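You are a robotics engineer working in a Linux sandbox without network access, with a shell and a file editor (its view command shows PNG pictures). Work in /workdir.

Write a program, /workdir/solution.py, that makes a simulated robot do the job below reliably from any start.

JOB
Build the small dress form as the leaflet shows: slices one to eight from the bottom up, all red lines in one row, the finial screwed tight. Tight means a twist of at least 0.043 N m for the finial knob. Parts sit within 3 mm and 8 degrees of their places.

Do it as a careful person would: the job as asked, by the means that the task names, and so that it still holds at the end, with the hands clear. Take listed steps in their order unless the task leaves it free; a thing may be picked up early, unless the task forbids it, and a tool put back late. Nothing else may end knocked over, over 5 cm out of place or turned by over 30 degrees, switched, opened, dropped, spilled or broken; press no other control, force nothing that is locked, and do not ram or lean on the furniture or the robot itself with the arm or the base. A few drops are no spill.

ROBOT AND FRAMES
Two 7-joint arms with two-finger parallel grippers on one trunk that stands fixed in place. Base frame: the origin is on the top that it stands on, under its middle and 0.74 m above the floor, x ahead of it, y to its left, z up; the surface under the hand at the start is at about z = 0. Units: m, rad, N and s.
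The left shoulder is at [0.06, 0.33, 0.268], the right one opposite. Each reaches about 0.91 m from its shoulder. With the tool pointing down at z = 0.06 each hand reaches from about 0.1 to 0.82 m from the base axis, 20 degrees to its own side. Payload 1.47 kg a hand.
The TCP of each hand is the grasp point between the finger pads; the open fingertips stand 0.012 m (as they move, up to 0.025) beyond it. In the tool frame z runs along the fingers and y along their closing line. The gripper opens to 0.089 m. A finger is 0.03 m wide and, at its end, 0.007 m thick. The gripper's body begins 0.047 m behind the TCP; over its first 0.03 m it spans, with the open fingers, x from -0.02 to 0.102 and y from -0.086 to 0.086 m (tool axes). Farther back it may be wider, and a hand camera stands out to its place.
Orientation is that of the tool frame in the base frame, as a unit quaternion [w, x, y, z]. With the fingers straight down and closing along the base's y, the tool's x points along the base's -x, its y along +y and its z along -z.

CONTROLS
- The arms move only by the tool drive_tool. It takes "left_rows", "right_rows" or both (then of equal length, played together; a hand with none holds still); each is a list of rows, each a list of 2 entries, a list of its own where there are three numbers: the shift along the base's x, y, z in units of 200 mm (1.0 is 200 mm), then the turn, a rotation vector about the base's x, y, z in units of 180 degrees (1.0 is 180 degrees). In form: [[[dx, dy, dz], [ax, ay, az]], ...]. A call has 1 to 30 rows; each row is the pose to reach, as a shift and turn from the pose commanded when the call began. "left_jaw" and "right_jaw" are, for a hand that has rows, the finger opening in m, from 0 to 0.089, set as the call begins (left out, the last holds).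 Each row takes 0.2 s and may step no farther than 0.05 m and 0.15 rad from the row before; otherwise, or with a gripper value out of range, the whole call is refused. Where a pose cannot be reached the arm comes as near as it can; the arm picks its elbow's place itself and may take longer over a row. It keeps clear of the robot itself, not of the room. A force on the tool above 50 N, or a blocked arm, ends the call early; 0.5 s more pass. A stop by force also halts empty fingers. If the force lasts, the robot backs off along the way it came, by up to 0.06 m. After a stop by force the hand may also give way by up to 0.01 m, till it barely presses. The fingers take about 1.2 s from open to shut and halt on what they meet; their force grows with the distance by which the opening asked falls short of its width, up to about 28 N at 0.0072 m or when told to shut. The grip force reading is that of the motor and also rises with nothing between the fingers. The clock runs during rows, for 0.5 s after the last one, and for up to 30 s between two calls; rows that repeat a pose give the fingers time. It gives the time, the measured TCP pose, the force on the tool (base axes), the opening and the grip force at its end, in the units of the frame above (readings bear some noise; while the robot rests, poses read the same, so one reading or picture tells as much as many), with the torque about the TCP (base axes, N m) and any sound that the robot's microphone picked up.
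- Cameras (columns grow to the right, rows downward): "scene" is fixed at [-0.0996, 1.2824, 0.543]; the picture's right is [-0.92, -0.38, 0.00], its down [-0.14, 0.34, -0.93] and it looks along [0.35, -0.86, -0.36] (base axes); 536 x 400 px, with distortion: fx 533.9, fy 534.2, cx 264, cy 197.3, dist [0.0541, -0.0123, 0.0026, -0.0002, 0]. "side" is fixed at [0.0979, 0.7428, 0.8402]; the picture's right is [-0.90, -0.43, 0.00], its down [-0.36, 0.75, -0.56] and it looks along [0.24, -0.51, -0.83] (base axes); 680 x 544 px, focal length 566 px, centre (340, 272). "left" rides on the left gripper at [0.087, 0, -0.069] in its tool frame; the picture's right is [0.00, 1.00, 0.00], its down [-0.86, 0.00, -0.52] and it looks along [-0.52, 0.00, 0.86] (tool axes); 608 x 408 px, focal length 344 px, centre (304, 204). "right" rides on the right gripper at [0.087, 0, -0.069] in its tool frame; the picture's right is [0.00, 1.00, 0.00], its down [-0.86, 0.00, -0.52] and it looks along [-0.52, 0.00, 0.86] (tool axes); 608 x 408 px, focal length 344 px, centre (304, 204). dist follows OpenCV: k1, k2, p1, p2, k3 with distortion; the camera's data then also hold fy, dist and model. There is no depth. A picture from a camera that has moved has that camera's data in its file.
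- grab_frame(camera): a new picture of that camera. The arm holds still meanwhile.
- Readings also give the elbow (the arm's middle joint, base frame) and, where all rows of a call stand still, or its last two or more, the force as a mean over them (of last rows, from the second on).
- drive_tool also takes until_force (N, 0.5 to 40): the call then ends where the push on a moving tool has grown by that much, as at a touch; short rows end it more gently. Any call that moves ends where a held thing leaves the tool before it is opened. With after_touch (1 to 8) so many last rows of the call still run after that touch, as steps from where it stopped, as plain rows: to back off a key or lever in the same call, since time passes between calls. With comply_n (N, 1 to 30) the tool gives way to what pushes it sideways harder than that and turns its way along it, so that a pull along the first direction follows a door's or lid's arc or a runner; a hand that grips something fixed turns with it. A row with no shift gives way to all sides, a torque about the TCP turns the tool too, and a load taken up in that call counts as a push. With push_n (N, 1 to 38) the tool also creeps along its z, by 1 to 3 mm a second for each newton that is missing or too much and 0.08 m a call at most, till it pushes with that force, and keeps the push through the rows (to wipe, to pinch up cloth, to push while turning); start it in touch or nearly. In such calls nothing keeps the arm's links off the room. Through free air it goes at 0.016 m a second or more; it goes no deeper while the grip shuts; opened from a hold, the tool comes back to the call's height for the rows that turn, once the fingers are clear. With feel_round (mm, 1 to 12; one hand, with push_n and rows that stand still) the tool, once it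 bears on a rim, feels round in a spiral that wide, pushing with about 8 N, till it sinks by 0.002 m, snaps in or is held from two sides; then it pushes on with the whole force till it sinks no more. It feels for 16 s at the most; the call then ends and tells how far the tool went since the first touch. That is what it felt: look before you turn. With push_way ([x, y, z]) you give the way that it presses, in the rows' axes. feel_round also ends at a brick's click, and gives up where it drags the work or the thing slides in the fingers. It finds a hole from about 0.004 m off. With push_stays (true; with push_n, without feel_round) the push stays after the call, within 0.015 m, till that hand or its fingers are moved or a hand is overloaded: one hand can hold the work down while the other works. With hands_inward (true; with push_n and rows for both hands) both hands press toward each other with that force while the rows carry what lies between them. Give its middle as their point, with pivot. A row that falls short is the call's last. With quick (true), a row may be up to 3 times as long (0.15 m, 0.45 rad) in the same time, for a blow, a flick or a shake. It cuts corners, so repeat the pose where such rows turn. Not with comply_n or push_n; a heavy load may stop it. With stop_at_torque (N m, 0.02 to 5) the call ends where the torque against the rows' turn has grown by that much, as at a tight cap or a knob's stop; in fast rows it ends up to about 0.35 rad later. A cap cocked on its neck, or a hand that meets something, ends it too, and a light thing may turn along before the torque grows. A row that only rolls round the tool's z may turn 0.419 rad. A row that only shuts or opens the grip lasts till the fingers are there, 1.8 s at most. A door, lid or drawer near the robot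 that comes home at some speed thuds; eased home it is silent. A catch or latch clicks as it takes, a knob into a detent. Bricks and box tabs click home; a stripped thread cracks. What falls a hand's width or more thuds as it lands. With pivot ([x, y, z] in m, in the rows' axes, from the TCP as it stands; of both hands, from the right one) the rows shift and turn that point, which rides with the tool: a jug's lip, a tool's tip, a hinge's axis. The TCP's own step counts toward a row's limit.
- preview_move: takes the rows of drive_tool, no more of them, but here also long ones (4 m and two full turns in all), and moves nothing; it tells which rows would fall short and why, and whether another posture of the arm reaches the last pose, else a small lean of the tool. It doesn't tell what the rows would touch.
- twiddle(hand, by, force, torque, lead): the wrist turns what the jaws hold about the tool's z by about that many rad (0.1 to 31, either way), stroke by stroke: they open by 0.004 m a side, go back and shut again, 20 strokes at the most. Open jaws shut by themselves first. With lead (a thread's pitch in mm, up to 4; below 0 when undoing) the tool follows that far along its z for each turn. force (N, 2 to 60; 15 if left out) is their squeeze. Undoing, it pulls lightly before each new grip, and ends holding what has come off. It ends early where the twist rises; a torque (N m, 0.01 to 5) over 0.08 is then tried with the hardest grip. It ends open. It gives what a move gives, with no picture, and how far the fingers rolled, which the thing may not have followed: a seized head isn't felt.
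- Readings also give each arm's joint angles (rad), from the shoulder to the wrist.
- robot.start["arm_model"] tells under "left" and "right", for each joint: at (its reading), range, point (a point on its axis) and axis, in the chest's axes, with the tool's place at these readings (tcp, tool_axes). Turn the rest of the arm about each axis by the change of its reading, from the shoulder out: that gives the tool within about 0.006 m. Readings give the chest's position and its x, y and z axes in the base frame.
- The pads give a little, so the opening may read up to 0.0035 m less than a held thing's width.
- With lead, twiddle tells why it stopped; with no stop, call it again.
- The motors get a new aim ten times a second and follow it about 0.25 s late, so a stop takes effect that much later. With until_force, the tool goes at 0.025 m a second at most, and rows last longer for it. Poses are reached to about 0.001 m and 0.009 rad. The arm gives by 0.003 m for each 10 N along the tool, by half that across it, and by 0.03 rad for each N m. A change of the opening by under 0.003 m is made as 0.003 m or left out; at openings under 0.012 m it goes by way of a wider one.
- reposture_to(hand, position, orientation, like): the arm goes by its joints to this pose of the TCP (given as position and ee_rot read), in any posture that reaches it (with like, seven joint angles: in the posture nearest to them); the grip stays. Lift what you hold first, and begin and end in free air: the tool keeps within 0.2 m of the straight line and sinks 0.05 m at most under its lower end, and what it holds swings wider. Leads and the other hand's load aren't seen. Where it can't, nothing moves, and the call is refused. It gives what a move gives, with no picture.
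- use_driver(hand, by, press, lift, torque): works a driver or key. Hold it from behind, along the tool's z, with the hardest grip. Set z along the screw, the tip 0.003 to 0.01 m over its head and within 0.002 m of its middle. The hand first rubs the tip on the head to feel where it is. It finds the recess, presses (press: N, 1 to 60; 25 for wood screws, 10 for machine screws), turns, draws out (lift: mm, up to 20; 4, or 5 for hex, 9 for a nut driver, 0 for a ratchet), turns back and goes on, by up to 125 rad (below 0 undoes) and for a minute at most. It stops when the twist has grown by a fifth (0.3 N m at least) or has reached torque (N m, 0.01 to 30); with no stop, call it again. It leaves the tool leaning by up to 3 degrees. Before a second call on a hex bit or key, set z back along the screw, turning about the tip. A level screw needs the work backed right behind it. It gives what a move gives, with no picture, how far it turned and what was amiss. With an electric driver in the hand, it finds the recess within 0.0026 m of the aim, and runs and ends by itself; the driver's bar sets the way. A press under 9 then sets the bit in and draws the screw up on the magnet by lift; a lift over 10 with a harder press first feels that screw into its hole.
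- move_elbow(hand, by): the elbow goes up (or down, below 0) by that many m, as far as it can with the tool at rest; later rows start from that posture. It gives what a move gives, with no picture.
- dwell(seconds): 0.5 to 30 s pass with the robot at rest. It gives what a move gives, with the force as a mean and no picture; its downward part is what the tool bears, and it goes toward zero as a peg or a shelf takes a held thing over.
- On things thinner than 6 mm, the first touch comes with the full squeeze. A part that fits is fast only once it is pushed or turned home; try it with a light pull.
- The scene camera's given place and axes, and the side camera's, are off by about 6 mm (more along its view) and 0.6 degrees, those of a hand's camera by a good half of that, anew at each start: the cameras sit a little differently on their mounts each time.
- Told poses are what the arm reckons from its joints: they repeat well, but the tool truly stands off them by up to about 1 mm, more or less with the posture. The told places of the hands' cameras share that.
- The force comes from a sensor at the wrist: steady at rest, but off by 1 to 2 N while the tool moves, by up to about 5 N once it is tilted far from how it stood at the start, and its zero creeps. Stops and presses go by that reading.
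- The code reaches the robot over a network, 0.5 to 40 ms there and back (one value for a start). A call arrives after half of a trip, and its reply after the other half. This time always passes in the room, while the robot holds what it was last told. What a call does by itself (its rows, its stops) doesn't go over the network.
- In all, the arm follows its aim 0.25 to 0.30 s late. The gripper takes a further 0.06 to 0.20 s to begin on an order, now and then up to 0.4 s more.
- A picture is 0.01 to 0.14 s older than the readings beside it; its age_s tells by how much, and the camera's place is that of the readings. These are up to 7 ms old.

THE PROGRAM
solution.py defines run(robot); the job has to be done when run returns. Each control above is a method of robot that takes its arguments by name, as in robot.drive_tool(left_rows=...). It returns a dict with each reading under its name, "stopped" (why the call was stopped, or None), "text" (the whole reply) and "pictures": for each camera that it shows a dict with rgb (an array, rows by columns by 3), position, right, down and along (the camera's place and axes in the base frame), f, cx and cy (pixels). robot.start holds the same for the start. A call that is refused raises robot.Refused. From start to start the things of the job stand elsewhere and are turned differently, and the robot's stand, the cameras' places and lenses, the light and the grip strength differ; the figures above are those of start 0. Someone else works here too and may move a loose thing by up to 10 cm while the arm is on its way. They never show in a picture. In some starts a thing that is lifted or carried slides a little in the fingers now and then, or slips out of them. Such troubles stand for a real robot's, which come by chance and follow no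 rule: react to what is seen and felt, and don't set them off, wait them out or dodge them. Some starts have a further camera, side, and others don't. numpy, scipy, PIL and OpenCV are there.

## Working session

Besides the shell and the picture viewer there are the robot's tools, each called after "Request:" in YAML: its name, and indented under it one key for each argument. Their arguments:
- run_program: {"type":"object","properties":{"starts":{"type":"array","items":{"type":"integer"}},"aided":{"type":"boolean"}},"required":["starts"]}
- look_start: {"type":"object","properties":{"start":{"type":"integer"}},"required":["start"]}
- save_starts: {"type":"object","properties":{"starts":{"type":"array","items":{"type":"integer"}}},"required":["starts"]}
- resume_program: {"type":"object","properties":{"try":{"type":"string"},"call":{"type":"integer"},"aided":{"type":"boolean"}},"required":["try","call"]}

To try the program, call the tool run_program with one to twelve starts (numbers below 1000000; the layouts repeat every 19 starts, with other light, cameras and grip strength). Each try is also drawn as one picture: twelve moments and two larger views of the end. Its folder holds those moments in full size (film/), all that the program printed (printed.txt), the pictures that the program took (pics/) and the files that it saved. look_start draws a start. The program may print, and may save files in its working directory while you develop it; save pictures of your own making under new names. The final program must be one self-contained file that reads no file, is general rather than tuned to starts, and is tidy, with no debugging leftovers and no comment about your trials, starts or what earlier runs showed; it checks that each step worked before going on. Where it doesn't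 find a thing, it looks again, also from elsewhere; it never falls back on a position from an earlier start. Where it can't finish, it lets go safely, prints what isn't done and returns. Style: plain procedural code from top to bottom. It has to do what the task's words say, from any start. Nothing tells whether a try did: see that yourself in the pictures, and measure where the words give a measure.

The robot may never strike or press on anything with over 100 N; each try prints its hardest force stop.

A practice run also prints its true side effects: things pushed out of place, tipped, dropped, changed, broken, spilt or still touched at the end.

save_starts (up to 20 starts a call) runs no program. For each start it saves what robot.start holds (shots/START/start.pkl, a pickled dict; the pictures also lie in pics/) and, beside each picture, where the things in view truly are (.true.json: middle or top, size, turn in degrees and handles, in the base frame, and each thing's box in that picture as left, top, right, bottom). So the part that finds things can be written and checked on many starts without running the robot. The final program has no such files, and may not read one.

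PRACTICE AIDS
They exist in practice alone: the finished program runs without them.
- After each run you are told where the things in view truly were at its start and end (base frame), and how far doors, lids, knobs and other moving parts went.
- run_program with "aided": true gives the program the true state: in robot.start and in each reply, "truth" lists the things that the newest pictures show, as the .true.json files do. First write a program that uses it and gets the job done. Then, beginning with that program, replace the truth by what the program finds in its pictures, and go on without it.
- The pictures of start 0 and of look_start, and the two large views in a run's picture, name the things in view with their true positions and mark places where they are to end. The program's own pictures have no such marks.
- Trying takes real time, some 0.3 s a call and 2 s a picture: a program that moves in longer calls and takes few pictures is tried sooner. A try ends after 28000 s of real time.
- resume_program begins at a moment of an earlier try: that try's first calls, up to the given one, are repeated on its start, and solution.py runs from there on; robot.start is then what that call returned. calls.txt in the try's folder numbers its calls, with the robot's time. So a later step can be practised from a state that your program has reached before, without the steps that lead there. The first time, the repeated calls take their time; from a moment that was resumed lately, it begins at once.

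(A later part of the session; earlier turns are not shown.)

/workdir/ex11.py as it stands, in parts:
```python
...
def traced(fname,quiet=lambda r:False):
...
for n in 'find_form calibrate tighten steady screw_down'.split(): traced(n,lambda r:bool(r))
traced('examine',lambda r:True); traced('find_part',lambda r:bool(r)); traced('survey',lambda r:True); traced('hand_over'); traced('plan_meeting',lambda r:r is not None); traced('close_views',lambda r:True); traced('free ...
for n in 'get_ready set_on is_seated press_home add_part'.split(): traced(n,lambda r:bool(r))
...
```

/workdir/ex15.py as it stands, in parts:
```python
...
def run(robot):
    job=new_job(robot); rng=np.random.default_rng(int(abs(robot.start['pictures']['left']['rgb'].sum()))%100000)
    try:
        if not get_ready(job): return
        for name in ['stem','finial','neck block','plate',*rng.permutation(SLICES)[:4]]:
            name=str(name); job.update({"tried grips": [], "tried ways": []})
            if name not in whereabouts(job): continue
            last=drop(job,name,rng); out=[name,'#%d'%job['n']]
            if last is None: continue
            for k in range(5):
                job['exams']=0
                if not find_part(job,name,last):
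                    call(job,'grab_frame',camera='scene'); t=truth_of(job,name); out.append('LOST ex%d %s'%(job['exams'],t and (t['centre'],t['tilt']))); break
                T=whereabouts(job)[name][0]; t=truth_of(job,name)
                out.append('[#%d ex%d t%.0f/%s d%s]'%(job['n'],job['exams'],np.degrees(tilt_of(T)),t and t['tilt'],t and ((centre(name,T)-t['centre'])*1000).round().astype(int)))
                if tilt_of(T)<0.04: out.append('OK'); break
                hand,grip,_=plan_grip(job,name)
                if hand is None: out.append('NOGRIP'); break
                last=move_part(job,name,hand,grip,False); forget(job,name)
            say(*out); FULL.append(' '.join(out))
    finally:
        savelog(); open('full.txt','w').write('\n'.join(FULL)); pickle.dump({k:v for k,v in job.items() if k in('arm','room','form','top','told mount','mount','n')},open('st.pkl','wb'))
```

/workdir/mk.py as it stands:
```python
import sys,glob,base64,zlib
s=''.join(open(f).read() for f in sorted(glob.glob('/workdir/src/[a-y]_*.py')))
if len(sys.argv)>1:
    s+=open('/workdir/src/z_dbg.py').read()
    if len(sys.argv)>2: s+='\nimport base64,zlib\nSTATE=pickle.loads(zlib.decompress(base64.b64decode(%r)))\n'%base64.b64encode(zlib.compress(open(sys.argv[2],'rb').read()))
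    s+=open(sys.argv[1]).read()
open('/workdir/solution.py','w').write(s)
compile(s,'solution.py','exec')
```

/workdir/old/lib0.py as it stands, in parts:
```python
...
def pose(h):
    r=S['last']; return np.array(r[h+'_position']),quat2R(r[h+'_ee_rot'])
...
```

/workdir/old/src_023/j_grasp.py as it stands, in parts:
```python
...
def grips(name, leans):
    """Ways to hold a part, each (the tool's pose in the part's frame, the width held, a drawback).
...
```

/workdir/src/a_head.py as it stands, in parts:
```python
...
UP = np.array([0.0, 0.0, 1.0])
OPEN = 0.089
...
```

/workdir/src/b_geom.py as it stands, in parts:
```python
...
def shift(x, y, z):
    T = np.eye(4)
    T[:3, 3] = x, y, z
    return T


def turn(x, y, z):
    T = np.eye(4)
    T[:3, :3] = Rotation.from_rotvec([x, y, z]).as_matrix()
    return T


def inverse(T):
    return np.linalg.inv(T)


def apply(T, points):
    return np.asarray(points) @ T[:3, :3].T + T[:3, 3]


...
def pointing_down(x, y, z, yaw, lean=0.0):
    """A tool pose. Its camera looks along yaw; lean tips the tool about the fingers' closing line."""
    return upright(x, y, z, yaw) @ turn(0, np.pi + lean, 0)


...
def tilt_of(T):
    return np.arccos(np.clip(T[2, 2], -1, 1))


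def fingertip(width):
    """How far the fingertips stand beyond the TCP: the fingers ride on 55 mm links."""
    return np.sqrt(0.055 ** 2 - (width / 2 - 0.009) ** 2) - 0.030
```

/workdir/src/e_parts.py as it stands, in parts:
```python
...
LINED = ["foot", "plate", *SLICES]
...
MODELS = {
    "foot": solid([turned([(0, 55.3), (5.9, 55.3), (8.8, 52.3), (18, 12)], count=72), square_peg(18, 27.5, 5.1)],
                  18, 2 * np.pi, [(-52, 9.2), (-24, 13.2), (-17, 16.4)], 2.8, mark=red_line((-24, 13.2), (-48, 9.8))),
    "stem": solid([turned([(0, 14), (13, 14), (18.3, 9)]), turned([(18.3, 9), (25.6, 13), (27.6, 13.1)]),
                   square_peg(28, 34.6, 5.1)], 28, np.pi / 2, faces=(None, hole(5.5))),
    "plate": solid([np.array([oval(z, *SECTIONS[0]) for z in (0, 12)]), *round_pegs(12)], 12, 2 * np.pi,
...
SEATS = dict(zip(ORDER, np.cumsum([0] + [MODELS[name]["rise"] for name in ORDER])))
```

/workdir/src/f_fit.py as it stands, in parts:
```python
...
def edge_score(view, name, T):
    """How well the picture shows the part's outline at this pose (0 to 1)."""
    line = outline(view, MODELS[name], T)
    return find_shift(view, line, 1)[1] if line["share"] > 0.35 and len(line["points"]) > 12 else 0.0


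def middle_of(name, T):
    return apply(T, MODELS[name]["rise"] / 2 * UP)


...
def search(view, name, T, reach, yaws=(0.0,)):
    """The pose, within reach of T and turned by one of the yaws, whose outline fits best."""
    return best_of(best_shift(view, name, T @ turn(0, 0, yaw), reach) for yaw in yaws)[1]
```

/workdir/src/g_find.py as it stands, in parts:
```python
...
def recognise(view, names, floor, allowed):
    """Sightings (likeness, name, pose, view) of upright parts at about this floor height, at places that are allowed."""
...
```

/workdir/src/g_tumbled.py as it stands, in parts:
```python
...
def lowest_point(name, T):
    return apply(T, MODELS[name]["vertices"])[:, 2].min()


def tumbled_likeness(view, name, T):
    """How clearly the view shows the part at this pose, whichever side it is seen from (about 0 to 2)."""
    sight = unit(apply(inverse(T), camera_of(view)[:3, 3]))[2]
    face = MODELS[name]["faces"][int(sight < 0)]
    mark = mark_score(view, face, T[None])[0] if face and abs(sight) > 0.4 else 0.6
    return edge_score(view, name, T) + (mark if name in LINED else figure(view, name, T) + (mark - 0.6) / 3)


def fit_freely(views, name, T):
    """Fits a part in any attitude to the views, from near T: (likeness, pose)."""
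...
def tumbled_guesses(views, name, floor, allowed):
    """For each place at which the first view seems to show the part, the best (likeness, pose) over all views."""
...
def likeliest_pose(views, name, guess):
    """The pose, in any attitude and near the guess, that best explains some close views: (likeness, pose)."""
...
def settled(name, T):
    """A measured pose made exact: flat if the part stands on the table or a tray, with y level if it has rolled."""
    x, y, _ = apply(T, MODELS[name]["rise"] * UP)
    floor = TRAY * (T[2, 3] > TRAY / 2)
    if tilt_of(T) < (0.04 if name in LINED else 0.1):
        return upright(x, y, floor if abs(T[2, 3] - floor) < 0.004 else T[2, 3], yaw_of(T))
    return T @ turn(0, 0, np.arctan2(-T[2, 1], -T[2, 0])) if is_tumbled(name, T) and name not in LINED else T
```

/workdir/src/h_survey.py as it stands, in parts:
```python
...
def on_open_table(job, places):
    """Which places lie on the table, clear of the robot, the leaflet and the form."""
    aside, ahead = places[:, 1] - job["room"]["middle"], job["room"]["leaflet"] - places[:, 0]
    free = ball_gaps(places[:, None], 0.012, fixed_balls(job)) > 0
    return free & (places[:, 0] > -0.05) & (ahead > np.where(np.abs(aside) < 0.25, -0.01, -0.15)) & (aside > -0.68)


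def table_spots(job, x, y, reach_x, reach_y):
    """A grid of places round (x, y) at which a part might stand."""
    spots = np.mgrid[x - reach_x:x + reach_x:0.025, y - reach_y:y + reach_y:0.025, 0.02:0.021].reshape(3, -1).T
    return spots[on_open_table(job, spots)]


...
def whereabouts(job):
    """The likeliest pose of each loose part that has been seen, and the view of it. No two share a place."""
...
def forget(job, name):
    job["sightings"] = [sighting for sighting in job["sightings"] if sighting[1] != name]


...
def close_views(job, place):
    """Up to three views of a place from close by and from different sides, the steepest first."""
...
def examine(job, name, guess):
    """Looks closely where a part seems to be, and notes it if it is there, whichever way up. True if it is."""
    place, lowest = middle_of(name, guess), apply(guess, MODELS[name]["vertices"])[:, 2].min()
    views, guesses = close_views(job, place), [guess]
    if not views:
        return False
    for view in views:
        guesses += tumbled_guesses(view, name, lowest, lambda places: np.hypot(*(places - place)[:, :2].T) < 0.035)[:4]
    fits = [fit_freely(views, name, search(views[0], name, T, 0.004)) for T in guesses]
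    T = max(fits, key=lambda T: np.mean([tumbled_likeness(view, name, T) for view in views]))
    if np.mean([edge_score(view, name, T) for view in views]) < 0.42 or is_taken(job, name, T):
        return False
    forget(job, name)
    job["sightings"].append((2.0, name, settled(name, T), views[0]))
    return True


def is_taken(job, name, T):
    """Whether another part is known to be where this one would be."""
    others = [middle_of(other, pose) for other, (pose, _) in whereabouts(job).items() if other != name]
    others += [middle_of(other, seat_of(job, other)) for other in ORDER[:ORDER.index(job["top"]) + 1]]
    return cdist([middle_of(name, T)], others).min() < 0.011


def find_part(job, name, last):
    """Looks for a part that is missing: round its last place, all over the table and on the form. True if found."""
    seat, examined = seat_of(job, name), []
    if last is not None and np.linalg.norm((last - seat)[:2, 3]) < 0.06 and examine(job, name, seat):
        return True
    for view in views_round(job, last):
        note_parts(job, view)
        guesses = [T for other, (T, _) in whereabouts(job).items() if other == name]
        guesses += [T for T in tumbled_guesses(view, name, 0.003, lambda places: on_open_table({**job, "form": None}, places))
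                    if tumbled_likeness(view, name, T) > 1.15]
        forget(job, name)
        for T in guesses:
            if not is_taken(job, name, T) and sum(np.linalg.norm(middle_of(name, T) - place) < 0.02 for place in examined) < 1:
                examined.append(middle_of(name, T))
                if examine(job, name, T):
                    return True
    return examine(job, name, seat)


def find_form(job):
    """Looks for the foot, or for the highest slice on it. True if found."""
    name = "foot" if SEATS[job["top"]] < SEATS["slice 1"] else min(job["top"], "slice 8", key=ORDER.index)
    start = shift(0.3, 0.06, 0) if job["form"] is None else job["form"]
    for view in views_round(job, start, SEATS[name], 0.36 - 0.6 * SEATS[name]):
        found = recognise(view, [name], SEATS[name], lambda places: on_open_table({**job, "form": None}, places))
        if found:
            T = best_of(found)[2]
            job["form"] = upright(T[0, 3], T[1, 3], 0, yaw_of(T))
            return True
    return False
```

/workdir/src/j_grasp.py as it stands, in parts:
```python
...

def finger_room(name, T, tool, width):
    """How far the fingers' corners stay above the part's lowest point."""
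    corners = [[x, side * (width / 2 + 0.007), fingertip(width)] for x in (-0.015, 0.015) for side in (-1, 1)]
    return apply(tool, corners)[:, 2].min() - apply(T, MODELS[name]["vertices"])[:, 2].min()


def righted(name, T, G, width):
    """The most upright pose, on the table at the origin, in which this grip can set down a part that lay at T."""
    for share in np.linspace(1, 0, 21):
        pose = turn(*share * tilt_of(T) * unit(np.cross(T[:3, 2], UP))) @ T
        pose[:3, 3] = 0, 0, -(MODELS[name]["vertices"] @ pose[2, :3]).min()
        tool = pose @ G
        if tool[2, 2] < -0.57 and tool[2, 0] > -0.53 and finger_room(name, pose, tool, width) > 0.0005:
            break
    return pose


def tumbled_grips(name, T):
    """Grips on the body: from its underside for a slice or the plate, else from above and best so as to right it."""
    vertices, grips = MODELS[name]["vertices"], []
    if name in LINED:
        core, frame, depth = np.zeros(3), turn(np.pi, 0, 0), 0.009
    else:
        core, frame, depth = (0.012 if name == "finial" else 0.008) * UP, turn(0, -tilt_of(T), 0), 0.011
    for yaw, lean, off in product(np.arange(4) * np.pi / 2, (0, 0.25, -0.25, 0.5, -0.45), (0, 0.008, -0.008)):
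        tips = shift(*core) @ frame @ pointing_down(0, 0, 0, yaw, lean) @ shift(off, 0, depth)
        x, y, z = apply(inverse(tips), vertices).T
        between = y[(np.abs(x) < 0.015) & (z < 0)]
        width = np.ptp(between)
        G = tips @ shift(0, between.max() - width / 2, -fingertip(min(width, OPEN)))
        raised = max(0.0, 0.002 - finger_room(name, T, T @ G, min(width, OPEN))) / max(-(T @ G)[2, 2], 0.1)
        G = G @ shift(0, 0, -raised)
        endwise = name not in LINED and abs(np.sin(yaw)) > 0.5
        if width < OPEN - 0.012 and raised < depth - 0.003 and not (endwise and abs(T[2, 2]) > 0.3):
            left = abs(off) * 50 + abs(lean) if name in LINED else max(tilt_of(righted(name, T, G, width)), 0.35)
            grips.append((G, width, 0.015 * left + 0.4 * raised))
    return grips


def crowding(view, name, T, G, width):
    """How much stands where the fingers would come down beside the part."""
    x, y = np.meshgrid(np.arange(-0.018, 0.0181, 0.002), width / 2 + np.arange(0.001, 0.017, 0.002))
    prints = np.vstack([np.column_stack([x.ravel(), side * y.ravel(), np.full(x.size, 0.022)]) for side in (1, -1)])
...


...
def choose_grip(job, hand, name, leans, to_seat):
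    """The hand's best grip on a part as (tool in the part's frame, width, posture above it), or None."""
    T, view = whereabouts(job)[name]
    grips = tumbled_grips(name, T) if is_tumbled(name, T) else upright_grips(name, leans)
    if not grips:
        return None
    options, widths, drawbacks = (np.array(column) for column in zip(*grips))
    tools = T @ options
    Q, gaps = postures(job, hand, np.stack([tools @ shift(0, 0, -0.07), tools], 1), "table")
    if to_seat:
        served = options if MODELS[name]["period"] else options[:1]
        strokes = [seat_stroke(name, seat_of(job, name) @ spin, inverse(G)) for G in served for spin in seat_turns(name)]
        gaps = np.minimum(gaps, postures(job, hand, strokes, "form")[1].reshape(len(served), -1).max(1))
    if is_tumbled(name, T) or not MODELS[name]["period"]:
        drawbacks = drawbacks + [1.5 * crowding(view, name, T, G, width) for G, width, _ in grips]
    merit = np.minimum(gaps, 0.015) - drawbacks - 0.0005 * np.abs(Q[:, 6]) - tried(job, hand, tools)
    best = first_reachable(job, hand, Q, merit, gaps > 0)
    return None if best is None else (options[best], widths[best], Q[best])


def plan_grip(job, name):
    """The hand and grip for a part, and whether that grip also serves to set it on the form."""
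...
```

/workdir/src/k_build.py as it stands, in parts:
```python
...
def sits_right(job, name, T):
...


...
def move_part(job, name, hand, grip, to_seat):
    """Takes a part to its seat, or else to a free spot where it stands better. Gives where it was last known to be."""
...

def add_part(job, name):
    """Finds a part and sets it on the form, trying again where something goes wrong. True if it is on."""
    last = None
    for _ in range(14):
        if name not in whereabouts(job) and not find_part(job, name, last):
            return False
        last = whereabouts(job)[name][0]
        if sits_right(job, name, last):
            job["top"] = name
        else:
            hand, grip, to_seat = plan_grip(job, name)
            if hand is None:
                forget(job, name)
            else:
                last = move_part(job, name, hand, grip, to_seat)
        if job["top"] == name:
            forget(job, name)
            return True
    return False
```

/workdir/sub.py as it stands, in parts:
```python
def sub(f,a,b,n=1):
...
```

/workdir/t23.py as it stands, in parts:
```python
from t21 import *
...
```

```bash
cd /workdir && cp -r src old/src_025 && cat sub.py && python3 - <<'EOF'
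from sub import sub
sub('src/h_survey.py','''    place, lowest = middle_of(name, guess), apply(guess, MODELS[name]["vertices"])[:, 2].min()
    views, guesses = close_views(job, place), [guess]
    if not views:
        return False
    for view in views:
        guesses += tumbled_guesses(view, name, lowest, lambda places: np.hypot(*(places - place)[:, :2].T) < 0.035)[:4]
    fits = [fit_freely(views, name, search(views[0], name, T, 0.004)) for T in guesses]
    T = max(fits, key=lambda T: np.mean([tumbled_likeness(view, name, T) for view in views]))
    if np.mean([edge_score(view, name, T) for view in views]) < 0.42 or is_taken(job, name, T):
        return False
    forget(job, name)
    job["sightings"].append((2.0, name, settled(name, T), views[0]))
    return True
''','''    views = close_views(job, middle_of(name, guess))
    if len(views) < 2:
        return False
    score, T = likeliest_pose(views, name, guess)
    seated = sits_right(job, name, T) and min(edge_score(view, name, T) for view in views) > 0.42
    if not (score > 1.0 or seated) or is_taken(job, name, T):
        return False
    forget(job, name)
    job["sightings"].append((2.0, name, settled(name, T), views[0]))
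    return True
''')
sub('src/h_survey.py','''        guesses += [T for T in tumbled_guesses(view, name, 0.003, lambda places: on_open_table({**job, "form": None}, places))
                    if tumbled_likeness(view, name, T) > 1.15]
        forget(job, name)
        for T in guesses:
            if not is_taken(job, name, T) and sum(np.linalg.norm(middle_of(name, T) - place) < 0.02 for place in examined) < 1:
                examined.append(middle_of(name, T))
                if examine(job, name, T):
                    return True
''','''        guesses += [T for score, T in tumbled_guesses([view], name, 0.003, anywhere(job)) if score > 1.05]
        forget(job, name)
        for T in guesses:
            place = middle_of(name, T)
            if not is_taken(job, name, T) and all(np.linalg.norm(place - other) > 0.02 for other in examined):
                examined.append(place)
                if examine(job, name, T):
                    return True
''')
sub('src/h_survey.py','''def table_spots(job''','''def anywhere(job):
    """A test that allows all places on the table, those by the form too."""
    return lambda places: on_open_table({**job, "form": None}, places)


def table_spots(job''')
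sub('src/h_survey.py','''recognise(view, [name], SEATS[name], lambda places: on_open_table({**job, "form": None}, places))''','''recognise(view, [name], SEATS[name], anywhere(job))''')
EOF
export OMP_NUM_THREADS=1 OPENBLAS_NUM_THREADS=1; python3 mk.py ex11.py; (ONLY=L python3 t23.py 025_start0 025_start5 > /tmp/a.txt 2>&1 &) ; ONLY=L python3 t23.py 025_start2; sleep 100; cat /tmp/a.txt
```

```text
def sub(f,a,b,n=1):
    f=f if f.startswith('/') else '/workdir/'+f
    s=open(f).read(); assert s.count(a)>=1,(f,a); assert n!=1 or s.count(a)==1,(f,a,s.count(a)); open(f,'w').write(s.replace(a,b))
   start2 #352 plate      v3 lik 1.69 edge 0.71 tilt 0/0 d [ 0  1 -1] low 6  10s
   start2 #378 slice 5    v3 lik 1.50 edge 0.61 tilt 0/0 d [ 0  0 -1] low -0  10s
   start2 #402 slice 6    v3 lik 1.67 edge 0.70 tilt 163/163 d [0 1 1] low 0  10s
XX start2 #431 slice 6    v3 lik 0.83 edge 0.24 tilt 129/162 d [-217 -549   23] low 5  10s
XX start2 #446 slice 6    v3 lik 0.79 edge 0.30 tilt 10/162 d [-127  -13    9] low 6  10s
XX start2 #464 slice 6    v3 lik 0.87 edge 0.34 tilt 166/162 d [-131 -332    2] low 3  10s
   start2 #498 slice 6    v3 lik 1.68 edge 0.71 tilt 162/162 d [0 1 0] low -0  9s
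XX start2 #540 slice 6    v3 lik 0.84 edge 0.21 tilt 70/162 d [-194 -537   30] low 9  11s
XX start2 #564 slice 6    v3 lik 0.81 edge 0.23 tilt 54/162 d [-127 -320   25] low 9  10s
   start2 #583 slice 6    v3 lik 1.69 edge 0.71 tilt 162/162 d [0 1 0] low -1  11s
   start2 #618 slice 6    v3 lik 1.69 edge 0.71 tilt 162/162 d [1 0 1] low -0  10s
   start2 #640 slice 6    v3 lik 1.69 edge 0.72 tilt 161/162 d [0 0 0] low -1  10s
   start2 #679 slice 1    v3 lik 1.67 edge 0.70 tilt 158/160 d [0 1 1] low -1  10s
   start2 #722 slice 1    v3 lik 1.61 edge 0.69 tilt 1/0 d [-1  1 -1] low 6  10s
   start2 #744 slice 4    v3 lik 1.61 edge 0.70 tilt 1/0 d [ 0  0 -1] low 5  8s
   start0 #490 plate      v3 lik 1.65 edge 0.67 tilt 162/162 d [0 0 1] low 6  7s
   start0 #510 plate      v3 lik 1.65 edge 0.67 tilt 162/162 d [0 1 0] low 6  8s
   start0 #530 plate      v3 lik 1.63 edge 0.65 tilt 162/162 d [0 0 1] low 6  6s
   start0 #550 plate      v3 lik 1.62 edge 0.65 tilt 162/162 d [0 0 1] low 6  5s
   start0 #570 plate      v3 lik 1.62 edge 0.64 tilt 162/162 d [0 0 1] low 6  8s
   start0 #605 slice 8    v3 lik 1.69 edge 0.73 tilt 3/3 d [ 0  1 -1] low 6  10s
   start0 #637 slice 8    v3 lik 1.62 edge 0.69 tilt 0/0 d [ 1 -1 -1] low -0  8s
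   start0 #661 slice 7    v3 lik 1.60 edge 0.69 tilt 0/0 d [ 0  1 -1] low 5  10s
   start0 #691 slice 3    v3 lik 1.60 edge 0.68 tilt 19/19 d [ 0  1 -1] low 6  11s
   start0 #717 slice 3    v3 lik 1.49 edge 0.57 tilt 0/0 d [ 0  0 -1] low -0  8s
   start0 #739 slice 6    v3 lik 1.56 edge 0.61 tilt 21/20 d [0 1 0] low 0  9s
   start0 #764 slice 6    v3 lik 1.63 edge 0.69 tilt 0/0 d [0 0 0] low 6  11s
   start5 #660 plate      v3 lik 1.63 edge 0.65 tilt 162/162 d [0 0 1] low 6  7s
   start5 #701 plate      v3 lik 1.70 edge 0.73 tilt 0/0 d [ 0  0 -1] low 0  9s
   start5 #723 slice 4    v3 lik 1.72 edge 0.74 tilt 154/154 d [ 0 -1  1] low 6  8s
   start5 #764 slice 4    v3 lik 1.54 edge 0.58 tilt 0/0 d [ 1  0 -1] low -0  10s
   start5 #785 slice 2    v3 lik 1.68 edge 0.72 tilt 161/162 d [0 0 0] low -0  8s
   start5 #825 slice 2    v3 lik 1.64 edge 0.69 tilt 0/0 d [ 0  0 -1] low 6  10s
   start5 #848 slice 7    v3 lik 1.70 edge 0.73 tilt 160/160 d [0 0 0] low 0  7s
   start5 #890 slice 7    v3 lik 1.65 edge 0.68 tilt 0/0 d [ 1  1 -1] low 6  10s
   start5 #912 slice 1    v3 lik 1.61 edge 0.70 tilt 0/0 d [0 0 0] low 7  9s
```

```bash
cd /workdir && python3 - <<'EOF'
from sub import sub
sub('src/h_survey.py','''    if not (score > 1.0 or seated) or is_taken(job, name, T):''','''    if not (score > (1.3 if name in LINED else 1.0) or seated) or is_taken(job, name, T):''')
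sub('src/j_grasp.py','''    vertices, grips = MODELS[name]["vertices"], []
    if name in LINED:
        core, frame, depth = np.zeros(3), turn(np.pi, 0, 0), 0.009
    else:
        core, frame, depth = (0.012 if name == "finial" else 0.008) * UP, turn(0, -tilt_of(T), 0), 0.011
    for yaw, lean, off in product(np.arange(4) * np.pi / 2, (0, 0.25, -0.25, 0.5, -0.45), (0, 0.008, -0.008)):
        tips = shift(*core) @ frame @ pointing_down(0, 0, 0, yaw, lean) @ shift(off, 0, depth)
        x, y, z = apply(inverse(tips), vertices).T
        between = y[(np.abs(x) < 0.015) & (z < 0)]
        width = np.ptp(between)
        G = tips @ shift(0, between.max() - width / 2, -fingertip(min(width, OPEN)))
        raised = max(0.0, 0.002 - finger_room(name, T, T @ G, min(width, OPEN))) / max(-(T @ G)[2, 2], 0.1)
        G = G @ shift(0, 0, -raised)
        endwise = name not in LINED and abs(np.sin(yaw)) > 0.5
        if width < OPEN - 0.012 and raised < depth - 0.003 and not (endwise and abs(T[2, 2]) > 0.3):
            left = abs(off) * 50 + abs(lean) if name in LINED else max(tilt_of(righted(name, T, G, width)), 0.35)
            grips.append((G, width, 0.015 * left + 0.4 * raised))
    return grips
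''','''    lined, grips = name in LINED, []
    core = turn(np.pi, 0, 0) if lined else shift(0, 0, 0.012 if name == "finial" else 0.008) @ turn(0, -tilt_of(T), 0)
    yaws = np.arange(4) * np.pi / 2 if lined or abs(T[2, 2]) < 0.3 else (0, np.pi)
    for yaw, lean, off, depth in product(yaws, (0, 0.25, -0.25, 0.5, -0.45), (0, 0.008, -0.008),
                                         (0.009, 0.019) if lined else (0.011,)):
        tips = core @ pointing_down(0, 0, 0, yaw, lean) @ shift(off, 0, depth)
        x, y, z = apply(inverse(tips), MODELS[name]["vertices"]).T
        under = np.abs(x) < 0.015
        raised = max(0.0, 0.002 - finger_room(name, T, T @ tips, np.ptp(y[under]), 0)) / max(-(T @ tips)[2, 2], 0.1)
        between = y[under & (z < -raised)]
        if raised < depth - 0.003 and len(between) > 8 and np.ptp(between) < OPEN - 0.012:
            width = np.ptp(between)
            G = tips @ shift(0, between.max() - width / 2, -fingertip(width) - raised)
            wedge = np.ptp(y[under]) - width
            left = 25 * abs(off) + abs(lean) / 2 if lined else max(tilt_of(righted(name, T, G, width)), 0.35)
            grips.append((G, width, 0.03 * left + 0.4 * raised + 3 * wedge))
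    return grips


def in_the_way(job, name, tool, width):
    """The other loose parts that the open fingers would meet on their way down to this tool pose."""
    names = []
    for other, (T, _) in whereabouts(job).items():
        x, y, z = apply(inverse(tool) @ T, MODELS[other]["vertices"]).T
        if other != name and np.any((np.abs(x) < 0.016) & (np.abs(y) < width / 2 + 0.014) & (z < fingertip(width))):
            names.append(other)
    return names
''')
sub('src/j_grasp.py','''def finger_room(name, T, tool, width):
    """How far the fingers' corners stay above the part's lowest point."""
    corners = [[x, side * (width / 2 + 0.007), fingertip(width)] for x in (-0.015, 0.015) for side in (-1, 1)]
    return apply(tool, corners)[:, 2].min() - apply(T, MODELS[name]["vertices"])[:, 2].min()
''','''def finger_room(name, T, tool, width, tip):
    """How far the fingers' corners, which stand out from the tool's frame by tip, stay above the part's lowest point."""
    corners = [[x, side * (width / 2 + 0.007), tip] for x in (-0.015, 0.015) for side in (-1, 1)]
    return apply(tool, corners)[:, 2].min() - lowest_point(name, T)
''')
sub('src/j_grasp.py','finger_room(name, pose, tool, width) > 0.0005','finger_room(name, pose, tool, width, fingertip(width)) > 0.0005')
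sub('src/j_grasp.py','''        drawbacks = drawbacks + [1.5 * crowding(view, name, T, G, width) for G, width, _ in grips]
''','''        drawbacks = drawbacks + [1.5 * crowding(view, name, T, G, width) + 0.03 * len(in_the_way(job, name, T @ G, width))
                                 for G, width, _ in grips]
''')
sub('src/j_grasp.py','''(away[:, 0] < 0.55) & (aside < 0.37) \\''','''(away[:, 0] < 0.55) & (aside < 0.37) & (aside > -0.48) \\''')
sub('src/k_build.py','''        else:
            hand, grip, to_seat = plan_grip(job, name)
            if hand is None:
                forget(job, name)
            else:
                last = move_part(job, name, hand, grip, to_seat)
''','''        else:
            hand, grip, to_seat = plan_grip(job, name)
            if hand is None or make_room(job, name, last @ grip[0], grip[1]):
                forget(job, name)
            else:
                last = move_part(job, name, hand, grip, to_seat)
''')
sub('src/k_build.py','''def add_part(job, name):''','''def make_room(job, name, tool, width):
    """Sets aside a neighbour that keeps the fingers from a part. True if there was one to take."""
    for other in in_the_way(job, name, tool, width):
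        hand, grip, _ = plan_grip(job, other)
        if hand is not None:
            move_part(job, other, hand, grip, False)
            return True
    return False


def add_part(job, name):''')
EOF
cat dev.py show.py
```

```text
import pickle,glob,os,sys,time,json
from mos import mos
from rect import proj
for _f in sorted(glob.glob('/workdir/src/[a-y]_*.py')): exec(compile(open(_f).read(),_f,'exec'))
def load(run):
    L=pickle.load(open(glob.glob(f'/workdir/runs/{run}*/log.pkl')[0],'rb'))
    for l in L:
        if isinstance(l['pic']['rgb'],bytes): l['pic']['rgb']=cv2.imdecode(np.frombuffer(l['pic']['rgb'],np.uint8),1)
    return L
def start_of(s): return pickle.load(open(f'/workdir/shots/{s%19}/start.pkl','rb'))
TRUTH=pickle.load(open('/workdir/truth0.pkl','rb'))
def crop(l,c,half,size=300):
    uv,z=proj(l['pic'],np.array(c,float)); r=half*l['pic']['f']/z
    M=np.array([[2*r/size,0,uv[0]-r],[0,2*r/size,uv[1]-r]])
    return cv2.warpAffine(l['pic']['rgb'],M,(size,size),flags=cv2.INTER_CUBIC|cv2.WARP_INVERSE_MAP)[::-1,::-1]

MOUNT = shift(0.0868, 0, -0.0694) @ turn(0, -0.5425, 0) @ turn(0, 0, np.pi / 2)
NAME=dict(zip(ORDER,['dress form foot','turned stem','oval plate','thigh slice','hip slice','high hip slice','waist slice','midriff slice','bust slice','chest slice','shoulder slice','neck block','finial knob']))
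SHORT={v:k for k,v in NAME.items()}
def true_pose(t,name):
    b=MODELS[name]['body']; return upright(t['centre'][0],t['centre'][1],t['foot_top_z'][0],np.radians(t['yaw']))@shift(0,-(b[:,1].max()+b[:,1].min())/2,0)
def views_of(L,pred=lambda l:True):
    out=[]
    for l in L:
        if l['cam'] in HANDS and pred(l):
            v=make_view(l['pic'],told_camera(l['pic'])@inverse(l.get('told',MOUNT)),l.get('mount',MOUNT),l['read'][l['cam']+'_grip_width']); v['tag']=l['tag']; v['l']=l; v['hand']=l['cam']; out.append(v)
    return out
def draw(v,lines,size=400,half=None):
    if isinstance(lines,dict): lines=[lines]
    pl=np.vstack([l['places'] for l in lines])
    if len(pl)==0: return cv2.resize(v['rgb'].astype(np.uint8),(size,size))[::-1,::-1]
    c=(pl.min(0)+pl.max(0))/2; r=half or (np.ptp(pl,axis=0).max()*0.6+4); k=size/(2*r)
    im=cv2.warpAffine(v['rgb'],np.array([[1/k,0,c[0]-r],[0,1/k,c[1]-r]]),(size,size),flags=cv2.INTER_CUBIC|cv2.WARP_INVERSE_MAP).clip(0,255).astype(np.uint8)
    for j,line in enumerate(lines):
      for i,p in enumerate(line['places']):
        q=((p-c+r)*k*16).astype(int); cv2.circle(im,tuple(q),16,(0,255,255) if line['red'][i] else [(0,255,0),(255,0,255),(0,0,255)][j%3],-1,cv2.LINE_AA,4)
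    return im[::-1,::-1]
def dif(A,B):
    E=inverse(A)@B; return np.r_[E[:3,3]*1000,np.degrees(rotvec(E))].round(1)
from dev import *
run=sys.argv[1]; L=load(run); V=views_of(L)
sel=[int(a) for a in sys.argv[2:]]
if len(sel)==2 and sel[0]<sel[1]: V=[v for v in V if sel[0]<=v['l']['n']<=sel[1]]
elif sel: V=[v for v in V if v['l']['n'] in sel]
ims=[]
for v in V:
    im=cv2.resize(v['rgb'].astype(np.uint8),None,fx=1,fy=1)
    for j,(n,T) in enumerate(v['l'].get('fits',[])):
        line=outline(v,MODELS[n],T,5)
        for p in line['places']: cv2.circle(im,tuple((p*16).astype(int)),12,[(0,255,0),(255,0,255),(0,0,255)][j%3],-1,cv2.LINE_AA,4)
    im=im[::-1,::-1].copy(); cv2.putText(im,f"{v['l']['n']} {v['hand']} {v['tag']}",(5,18),0,0.6,(0,0,255),2); ims.append(im)
mos(ims,3,'v/a.png')
```

```bash
cd /workdir && python3 - <<'EOF'
from sub import sub
sub('ex15.py','''                last=move_part(job,name,hand,grip,False); forget(job,name)''','''                if make_room(job,name,T@grip[0],grip[1]): out.append('ROOM'); last=T; forget(job,name); continue
                last=move_part(job,name,hand,grip,False); forget(job,name)''')
sub('ex15.py','for k in range(5):','for k in range(7):')
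sub('ex11.py',"traced('examine',lambda r:True);","traced('examine',lambda r:True); traced('make_room',lambda r:not r);")
EOF
cat ex11.py ex15.py > /tmp/e.py; python3 mk.py /tmp/e.py
```

```text
(no output)
```

Request:
run_program:
  starts: [0,2,5,8]
  aided: true

```text
start 0: the program ran to its end; ended at 1958 s after 1026 calls; force stops 0; side effects: none; picture: runs/026_start0/film.png
truly, at the start (base frame, m): dress form foot middle [0.338, 0.162, 0.015], turned 110.0 degrees; turned stem middle [0.237, 0.002, 0.024], turned -93.0 degrees; oval plate middle [0.222, 0.323, 0.016], turned -90.0 degrees; thigh slice middle [0.325, -0.001, 0.019], turned -89.0 degrees; hip slice middle [0.395, 0.447, 0.019], turned -97.0 degrees; high hip slice middle [0.405, -0.129, 0.019], turned -84.0 degrees; waist slice middle [0.32, 0.321, 0.019], turned 41.0 degrees; midriff slice middle [0.301, -0.222, 0.013], turned 136.0 degrees; bust slice middle [0.216, 0.448, 0.019], turned -99.0 degrees; chest slice middle [0.404, -0.005, 0.019], turned -91.0 degrees; shoulder slice middle [0.079, 0.458, 0.013], turned -35.0 degrees; neck block middle [0.327, 0.462, 0.018], turned -56.0 degrees; finial knob middle [0.216, -0.173, 0.017], turned -119.0 degrees; dress form leaflet middle [0.581, 0.117, 0.133], turned -89.0 degrees; stem tray middle [0.32, -0.063, 0.005], turned -93.0 degrees; slice tray middle [0.307, 0.385, 0.005], turned -90.0 degrees
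truly, at the end (base frame, m): dress form foot middle [0.338, 0.162, 0.015], turned 110.0 degrees; turned stem middle [0.231, -0.046, 0.024], turned -94.0 degrees; oval plate middle [0.434, 0.132, 0.01], turned 164.0 degrees; thigh slice middle [0.333, -0.034, 0.019], turned 58.0 degrees; hip slice middle [0.371, 0.448, 0.019], turned 52.0 degrees; high hip slice middle [0.392, -0.083, 0.019], turned -83.0 degrees; waist slice middle [0.317, 0.319, 0.019], turned 41.0 degrees; midriff slice middle [0.037, 0.111, 0.021], turned -131.0 degrees; bust slice middle [0.222, 0.462, 0.019], turned -96.0 degrees; chest slice middle [0.39, 0.04, 0.019], turned -90.0 degrees; shoulder slice middle [0.079, 0.458, 0.013], turned -35.0 degrees; neck block middle [0.3, 0.418, 0.018], turned 125.0 degrees; finial knob middle [0.537, -0.184, 0.011], turned 123.0 degrees; stem tray middle [0.305, -0.02, 0.005], turned -92.0 degrees; yellow t-shirt middle [0.291, 0.707, 0.032], its own corners (two of the hem, then the upper outer ends) [[0.287, 0.786, 0.001], [0.295, 0.714, 0.001], [0.193, 0.658, 0.001], [0.368, 0.762, 0.001]], the middle of its top edge [0.268, 0.623, 0.005], 20% lying open; dress form leaflet middle [0.581, 0.117, 0.133], turned -89.0 degrees
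#76 t102 grasp right stem -> None
#113 t156 make_room finial -> True
finial #88 [#97 ex1 t135/134 d[ 0 -1  0]] ROOM [#122 ex1 t137/134 d[ 0  0 -1]] [#147 ex1 t77/79 d[0 1 0]] [#173 ex1 t0/0 d[-1  1  0]] OK
neck block #186 [#239 ex4 t140/143 d[ 0 -1  0]] [#264 ex1 t144/143 d[ 1  0 -1]] [#292 ex1 t96/94 d[ 1  0 -1]] [#319 ex1 t143/143 d[ 0  0 -1]] [#345 ex1 t142/143 d[-1  0 -1]] [#371 ex1 t98/94 d[ 0  0 -2]] [#396 ex1 t0/0 d[0 0 0]] OK
plate #409 [#437 ex3 t0/0 d[ 0  1 -1]] OK
slice 6 #450 [#488 ex4 t0/0 d[ 0  0 -1]] OK
#787 t1512 find_part slice 5 -> False
slice 5 #501 LOST ex18 ([0.037, 0.111, 0.021], 73)
slice 2 #803 [#812 ex1 t24/24 d[ 0  0 -1]] [#838 ex1 t0/0 d[ 0 -1 -1]] OK
#888 t1708 hand_over right slice 1 -> (left,[-0.001 0.001 0.043 y-90 t180])
#888 t1708 put_down left slice 1 -> None
#914 t1768 grasp right slice 1 -> None
#936 t1812 grasp right slice 1 -> None
#956 t1848 grasp left slice 1 -> None
#977 t1887 grasp left slice 1 -> None
#998 t1924 grasp right slice 1 -> None
#1018 t1958 grasp right slice 1 -> None
slice 1 #852 [#863 ex1 t165/164 d[0 0 0]] [#901 ex1 t163/164 d[0 0 0]] [#923 ex1 t163/164 d[0 0 0]] [#945 ex1 t164/164 d[0 0 0]] [#966 ex1 t163/164 d[0 0 0]] [#987 ex1 t163/164 d[0 0 0]] [#1007 ex1 t163/164 d[0 0 0]]

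start 2: the program ran to its end; ended at 1359 s after 789 calls; force stops 0; side effects: none; picture: runs/026_start2/film.png
truly, at the start (base frame, m): dress form foot middle [0.378, 0.207, 0.015], turned 119.0 degrees; turned stem middle [0.162, 0.05, 0.018], turned 171.0 degrees; oval plate middle [0.272, 0.373, 0.016], turned -90.0 degrees; thigh slice middle [0.359, 0.047, 0.019], turned -86.0 degrees; hip slice middle [0.445, 0.497, 0.019], turned -97.0 degrees; high hip slice middle [0.384, -0.078, 0.019], turned 144.0 degrees; waist slice middle [0.356, 0.373, 0.019], turned -93.0 degrees; midriff slice middle [0.275, -0.002, 0.019], turned 127.0 degrees; bust slice middle [0.153, 0.46, 0.013], turned 119.0 degrees; chest slice middle [0.438, 0.047, 0.019], turned -88.0 degrees; shoulder slice middle [0.346, 0.508, 0.019], turned 95.0 degrees; neck block middle [0.458, 0.398, 0.018], turned -50.0 degrees; finial knob middle [0.311, -0.129, 0.017], turned 114.0 degrees; slice tray middle [0.357, 0.435, 0.005], turned -90.0 degrees; dress form leaflet middle [0.622, 0.242, 0.133], turned -90.0 degrees; stem tray middle [0.357, -0.015, 0.005], turned -90.0 degrees
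truly, at the end (base frame, m): dress form foot middle [0.378, 0.207, 0.015], turned 119.0 degrees; turned stem middle [0.355, 0.497, 0.024], turned 132.0 degrees; oval plate middle [0.392, 0.451, 0.016], turned 125.0 degrees; thigh slice middle [0.228, 0.185, 0.013], turned -155.0 degrees; hip slice middle [0.451, 0.501, 0.019], turned -87.0 degrees; high hip slice middle [0.378, -0.078, 0.019], turned 138.0 degrees; waist slice middle [0.312, 0.44, 0.019], turned 125.0 degrees; midriff slice middle [0.276, -0.002, 0.019], turned 126.0 degrees; bust slice middle [0.422, 0.368, 0.019], turned 22.0 degrees; chest slice middle [0.444, -0.057, 0.019], turned -120.0 degrees; shoulder slice middle [0.563, 0.544, 0.013], turned -25.0 degrees; neck block middle [0.249, 0.485, 0.017], turned 126.0 degrees; finial knob middle [0.596, -0.204, 0.011], turned -14.0 degrees; stem tray middle [0.357, -0.015, 0.005], turned -90.0 degrees; yellow t-shirt middle [0.341, 0.757, 0.032], its own corners (two of the hem, then the upper outer ends) [[0.336, 0.836, 0.001], [0.345, 0.764, 0.001], [0.243, 0.708, 0.001], [0.418, 0.812, 0.001]], the middle of its top edge [0.318, 0.673, 0.005], 20% lying open; slice tray middle [0.357, 0.435, 0.005], turned -90.0 degrees
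#108 t163 grasp left stem -> None
#126 t195 grasp left stem -> None
#152 t245 grasp right stem -> None
#175 t282 grasp right stem -> None
#197 t321 grasp left stem -> None
stem #89 [#99 ex1 t89/94 d[-1  0 -1]] [#117 ex1 t92/94 d[-2  1 -2]] [#142 ex2 t93/94 d[-2  1 -1]] [#163 ex1 t94/94 d[0 1 0]] [#187 ex1 t94/94 d[-1  1 -1]] [#207 ex1 t94/94 d[-1  1 -1]] [#236 ex1 t95/94 d[-1  1 -2]]
finial #268 [#277 ex1 t136/134 d[ 0  1 -1]] [#303 ex1 t137/134 d[ 0  1 -1]] [#329 ex1 t78/79 d[ 0  0 -1]] [#354 ex1 t8/0 d[0 0 0]] [#379 ex1 t0/0 d[0 0 0]] OK
#418 t691 make_room neck block -> True
#577 t971 grasp left neck block -> None
#591 t996 grasp left neck block -> None
#606 t1022 grasp left neck block -> None
#632 t1064 put_down left neck block -> None
neck block #393 [#402 ex1 t143/143 d[ 0  0 -1]] ROOM [#427 ex1 t143/143 d[ 0  0 -1]] [#455 ex1 t96/143 d[ 134 -145    8]] [#572 ex9 t142/143 d[ 0  0 -1]] [#587 ex1 t142/143 d[-1  0 -1]] [#600 ex1 t142/143 d[ 0  0 -1]] [#616 ex1 t142/143 d[-1  0 -1]]
plate #645 [#654 ex1 t0/0 d[ 0  0 -1]] OK
slice 7 #667 [#676 ex1 t0/0 d[ 0  0 -1]] OK
slice 6 #689 [#698 ex1 t0/0 d[-1  0 -1]] OK
slice 4 #711 [#720 ex1 t0/0 d[-1 -1 -1]] OK
#767 t1330 hand_over right slice 1 -> (left,[0.000 0.000 0.043 y-90 t180])
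slice 1 #734 [#743 ex1 t175/175 d[-1  0  0]] [#783 ex1 t0/0 d[ 0  1 -1]] OK

start 5: the program crashed; ended at 1678 s after 898 calls; force stops 0; side effects: none; picture: runs/026_start5/film.png
truly, at the start (base frame, m): dress form foot middle [0.292, 0.007, 0.015], turned -67.0 degrees; turned stem middle [0.259, -0.157, 0.024], turned -28.0 degrees; oval plate middle [0.272, 0.173, 0.016], turned -90.0 degrees; thigh slice middle [0.368, -0.158, 0.019], turned -85.0 degrees; hip slice middle [0.456, 0.191, 0.019], turned 97.0 degrees; high hip slice middle [0.457, -0.28, 0.019], turned -80.0 degrees; waist slice middle [0.356, 0.173, 0.019], turned -93.0 degrees; midriff slice middle [0.361, -0.263, 0.019], turned 84.0 degrees; bust slice middle [0.285, 0.311, 0.019], turned -49.0 degrees; chest slice middle [0.447, -0.156, 0.019], turned -87.0 degrees; shoulder slice middle [0.168, 0.271, 0.013], turned -80.0 degrees; neck block middle [0.37, 0.306, 0.018], turned -95.0 degrees; finial knob middle [0.271, -0.232, 0.017], turned 135.0 degrees; slice tray middle [0.357, 0.235, 0.005], turned -90.0 degrees; stem tray middle [0.368, -0.22, 0.005], turned -89.0 degrees; dress form leaflet middle [0.62, 0.007, 0.133], turned -89.0 degrees
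truly, at the end (base frame, m): dress form foot middle [0.292, 0.007, 0.015], turned -67.0 degrees; turned stem middle [0.279, -0.158, 0.024], turned 33.0 degrees; oval plate middle [0.362, -0.361, 0.018], turned 65.0 degrees; thigh slice middle [0.373, -0.157, 0.019], turned -87.0 degrees; hip slice middle [0.456, 0.192, 0.019], turned 96.0 degrees; high hip slice middle [0.457, -0.28, 0.019], turned -80.0 degrees; waist slice middle [0.442, 0.006, 0.013], turned -92.0 degrees; midriff slice middle [0.355, -0.252, 0.019], turned 67.0 degrees; bust slice middle [0.375, 0.18, 0.019], turned 104.0 degrees; chest slice middle [0.306, -0.145, 0.035], turned -72.0 degrees; shoulder slice middle [0.159, 0.132, 0.013], turned 9.0 degrees; neck block middle [0.421, 0.236, 0.018], turned 170.0 degrees; finial knob middle [0.572, -0.323, 0.011], turned 142.0 degrees; stem tray middle [0.368, -0.22, 0.005], turned -89.0 degrees; yellow t-shirt middle [0.341, 0.557, 0.032], its own corners (two of the hem, then the upper outer ends) [[0.337, 0.636, 0.001], [0.345, 0.564, 0.001], [0.243, 0.508, 0.001], [0.418, 0.612, 0.001]], the middle of its top edge [0.318, 0.473, 0.005], 20% lying open; slice tray middle [0.357, 0.235, 0.005], turned -90.0 degrees
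stem #93 [#103 ex1 t93/94 d[-1  0 -1]] [#128 ex1 t0/0 d[ 0  0 -1]] OK
finial #140 [#149 ex1 t78/78 d[0 0 0]] [#176 ex1 t0/0 d[0 1 0]] OK
neck block #190 [#199 ex1 t0/0 d[0 0 0]] OK
#244 t374 hand_over left plate -> (right,[-0.000 -0.001 0.038 y90 t180])
#247 t384 put_down right plate -> None
#716 t1349 find_part plate -> False
plate #211 [#220 ex1 t155/155 d[0 0 1]] LOST ex43 ([0.362, -0.361, 0.018], 12)
slice 5 #730 [#739 ex1 t0/0 d[-1  0 -1]] OK
#772 t1452 put_down left slice 8 -> None
#798 t1496 make_room slice 8 -> True
#834 t1561 hand_over left slice 8 -> (right,[0.001 -0.000 0.044 y-180 t180])
slice 8 #752 [#761 ex1 t12/12 d[0 0 0]] [#782 ex1 t141/141 d[-1  0  0]] ROOM [#807 ex1 t141/141 d[0 0 0]] [#852 ex1 t0/0 d[ 0  0 -1]] OK
slice 6 #864 [#873 ex1 t0/0 d[ 0 -1 -1]] OK
Traceback (most recent call last):
  File "solution.py", line 2018, in run
    if not find_part(job,name,last):
           ~~~~~~~~~^^^^^^^^^^^^^^^
  File "solution.py", line 1944, in g
    r=f(job,*a,**k); job['tag']=old
  File "solution.py", line 1203, in find_part
    if examine(job, name, T):
       ~~~~~~~^^^^^^^^^^^^^^
  File "solution.py", line 1994, in examine
    if len(LOG)>n0: LOG[-1]['examine']={'name':name,'guess':guess,'count':len(LOG)-n0,'found':whereabouts(job)[name][0] if r else None}
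                                                                                              ~~~~~~~~~~~~~~~~^^^^^^
KeyError: 'slice 7'

start 8: the program ran to its end; ended at 1766 s after 973 calls; force stops 0; side effects: none; picture: runs/026_start8/film.png
truly, at the start (base frame, m): dress form foot middle [0.364, -0.036, 0.015], turned -110.0 degrees; turned stem middle [0.16, -0.137, 0.018], turned -117.0 degrees; oval plate middle [0.271, 0.122, 0.016], turned -88.0 degrees; thigh slice middle [0.359, -0.203, 0.019], turned -86.0 degrees; hip slice middle [0.439, 0.253, 0.019], turned -95.0 degrees; high hip slice middle [0.444, -0.327, 0.019], turned -81.0 degrees; waist slice middle [0.356, 0.126, 0.019], turned -91.0 degrees; midriff slice middle [0.354, -0.327, 0.019], turned -84.0 degrees; bust slice middle [0.26, 0.247, 0.019], turned -97.0 degrees; chest slice middle [0.457, -0.182, 0.019], turned 95.0 degrees; shoulder slice middle [0.35, 0.25, 0.019], turned -80.0 degrees; neck block middle [0.466, 0.156, 0.018], turned 28.0 degrees; finial knob middle [0.462, -0.41, 0.011], turned 10.0 degrees; stem tray middle [0.357, -0.265, 0.005], turned -90.0 degrees; slice tray middle [0.354, 0.188, 0.005], turned -88.0 degrees; dress form leaflet middle [0.63, -0.044, 0.133], turned -89.0 degrees
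truly, at the end (base frame, m): dress form foot middle [0.364, -0.036, 0.015], turned -110.0 degrees; turned stem middle [0.275, -0.273, 0.02], turned 42.0 degrees; oval plate middle [0.155, -0.121, 0.01], turned -50.0 degrees; thigh slice middle [0.359, -0.203, 0.019], turned -86.0 degrees; hip slice middle [0.439, 0.253, 0.019], turned -95.0 degrees; high hip slice middle [0.152, 0.128, 0.013], turned -89.0 degrees; waist slice middle [0.271, 0.088, 0.019], turned -36.0 degrees; midriff slice middle [0.364, -0.331, 0.019], turned -103.0 degrees; bust slice middle [0.406, 0.195, 0.019], turned 152.0 degrees; chest slice middle [0.457, -0.182, 0.019], turned 95.0 degrees; shoulder slice middle [0.301, 0.232, 0.019], turned 70.0 degrees; neck block middle [0.212, 0.008, 0.012], turned -134.0 degrees; finial knob middle [0.598, -0.365, 0.011], turned -69.0 degrees; slice tray middle [0.354, 0.188, 0.005], turned -88.0 degrees; stem tray middle [0.357, -0.265, 0.005], turned -90.0 degrees; yellow t-shirt middle [0.341, 0.507, 0.032], its own corners (two of the hem, then the upper outer ends) [[0.337, 0.586, 0.001], [0.345, 0.514, 0.001], [0.243, 0.458, 0.001], [0.418, 0.562, 0.001]], the middle of its top edge [0.318, 0.423, 0.005], 20% lying open
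#103 t149 grasp right stem -> None
#294 t584 grasp right stem -> None
#327 t653 grasp left stem -> None
#373 t749 grasp left stem -> None
stem #85 [#94 ex1 t94/94 d[ 1  0 -1]] [#285 ex12 t94/94 d[ 0  0 -1]] [#317 ex1 t94/94 d[ 1  0 -1]] [#363 ex3 t94/94 d[0 0 0]] [#385 ex1 t94/94 d[ 0  0 -1]] [#412 ex1 t93/94 d[ 0  1 -1]] [#439 ex1 t94/94 d[0 0 0]]
finial #469 [#478 ex1 t133/134 d[ 0  1 -1]] [#504 ex1 t78/79 d[0 1 0]] [#530 ex1 t6/0 d[ 0  0 -2]] [#558 ex1 t0/0 d[1 1 0]] OK
#716 t1330 grasp right neck block -> None
#746 t1373 grasp right neck block -> None
neck block #571 [#580 ex1 t147/144 d[-1 -1 -1]] [#604 ex1 t143/142 d[ 0  1 -1]] [#629 ex1 t145/143 d[ 0  0 -2]] [#657 ex1 t142/143 d[ 0  0 -2]] [#682 ex1 t93/94 d[-1  0 -1]] [#708 ex1 t98/0 d[  66 -286    7]] [#740 ex3 t97/0 d[  66 -285    7]]
#792 t1454 hand_over left plate -> (right,[0.000 0.001 0.038 y-90 t180])
plate #760 [#769 ex1 t162/162 d[0 1 1]] [#807 ex1 t0/0 d[ 0  0 -1]] OK
slice 6 #820 [#829 ex1 t0/0 d[ 0 -1 -1]] OK
slice 4 #842 [#851 ex1 t0/0 d[ 0  0 -1]] OK
slice 8 #863 [#872 ex1 t13/13 d[ 0  1 -1]] [#898 ex1 t0/0 d[ 0  1 -1]] OK
#949 t1739 hand_over right slice 3 -> (left,[-0.000 -0.001 0.043 y90 t180])
slice 3 #912 [#923 ex1 t156/156 d[0 1 1]] [#965 ex1 t0/0 d[ 0  0 -1]] OK
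```

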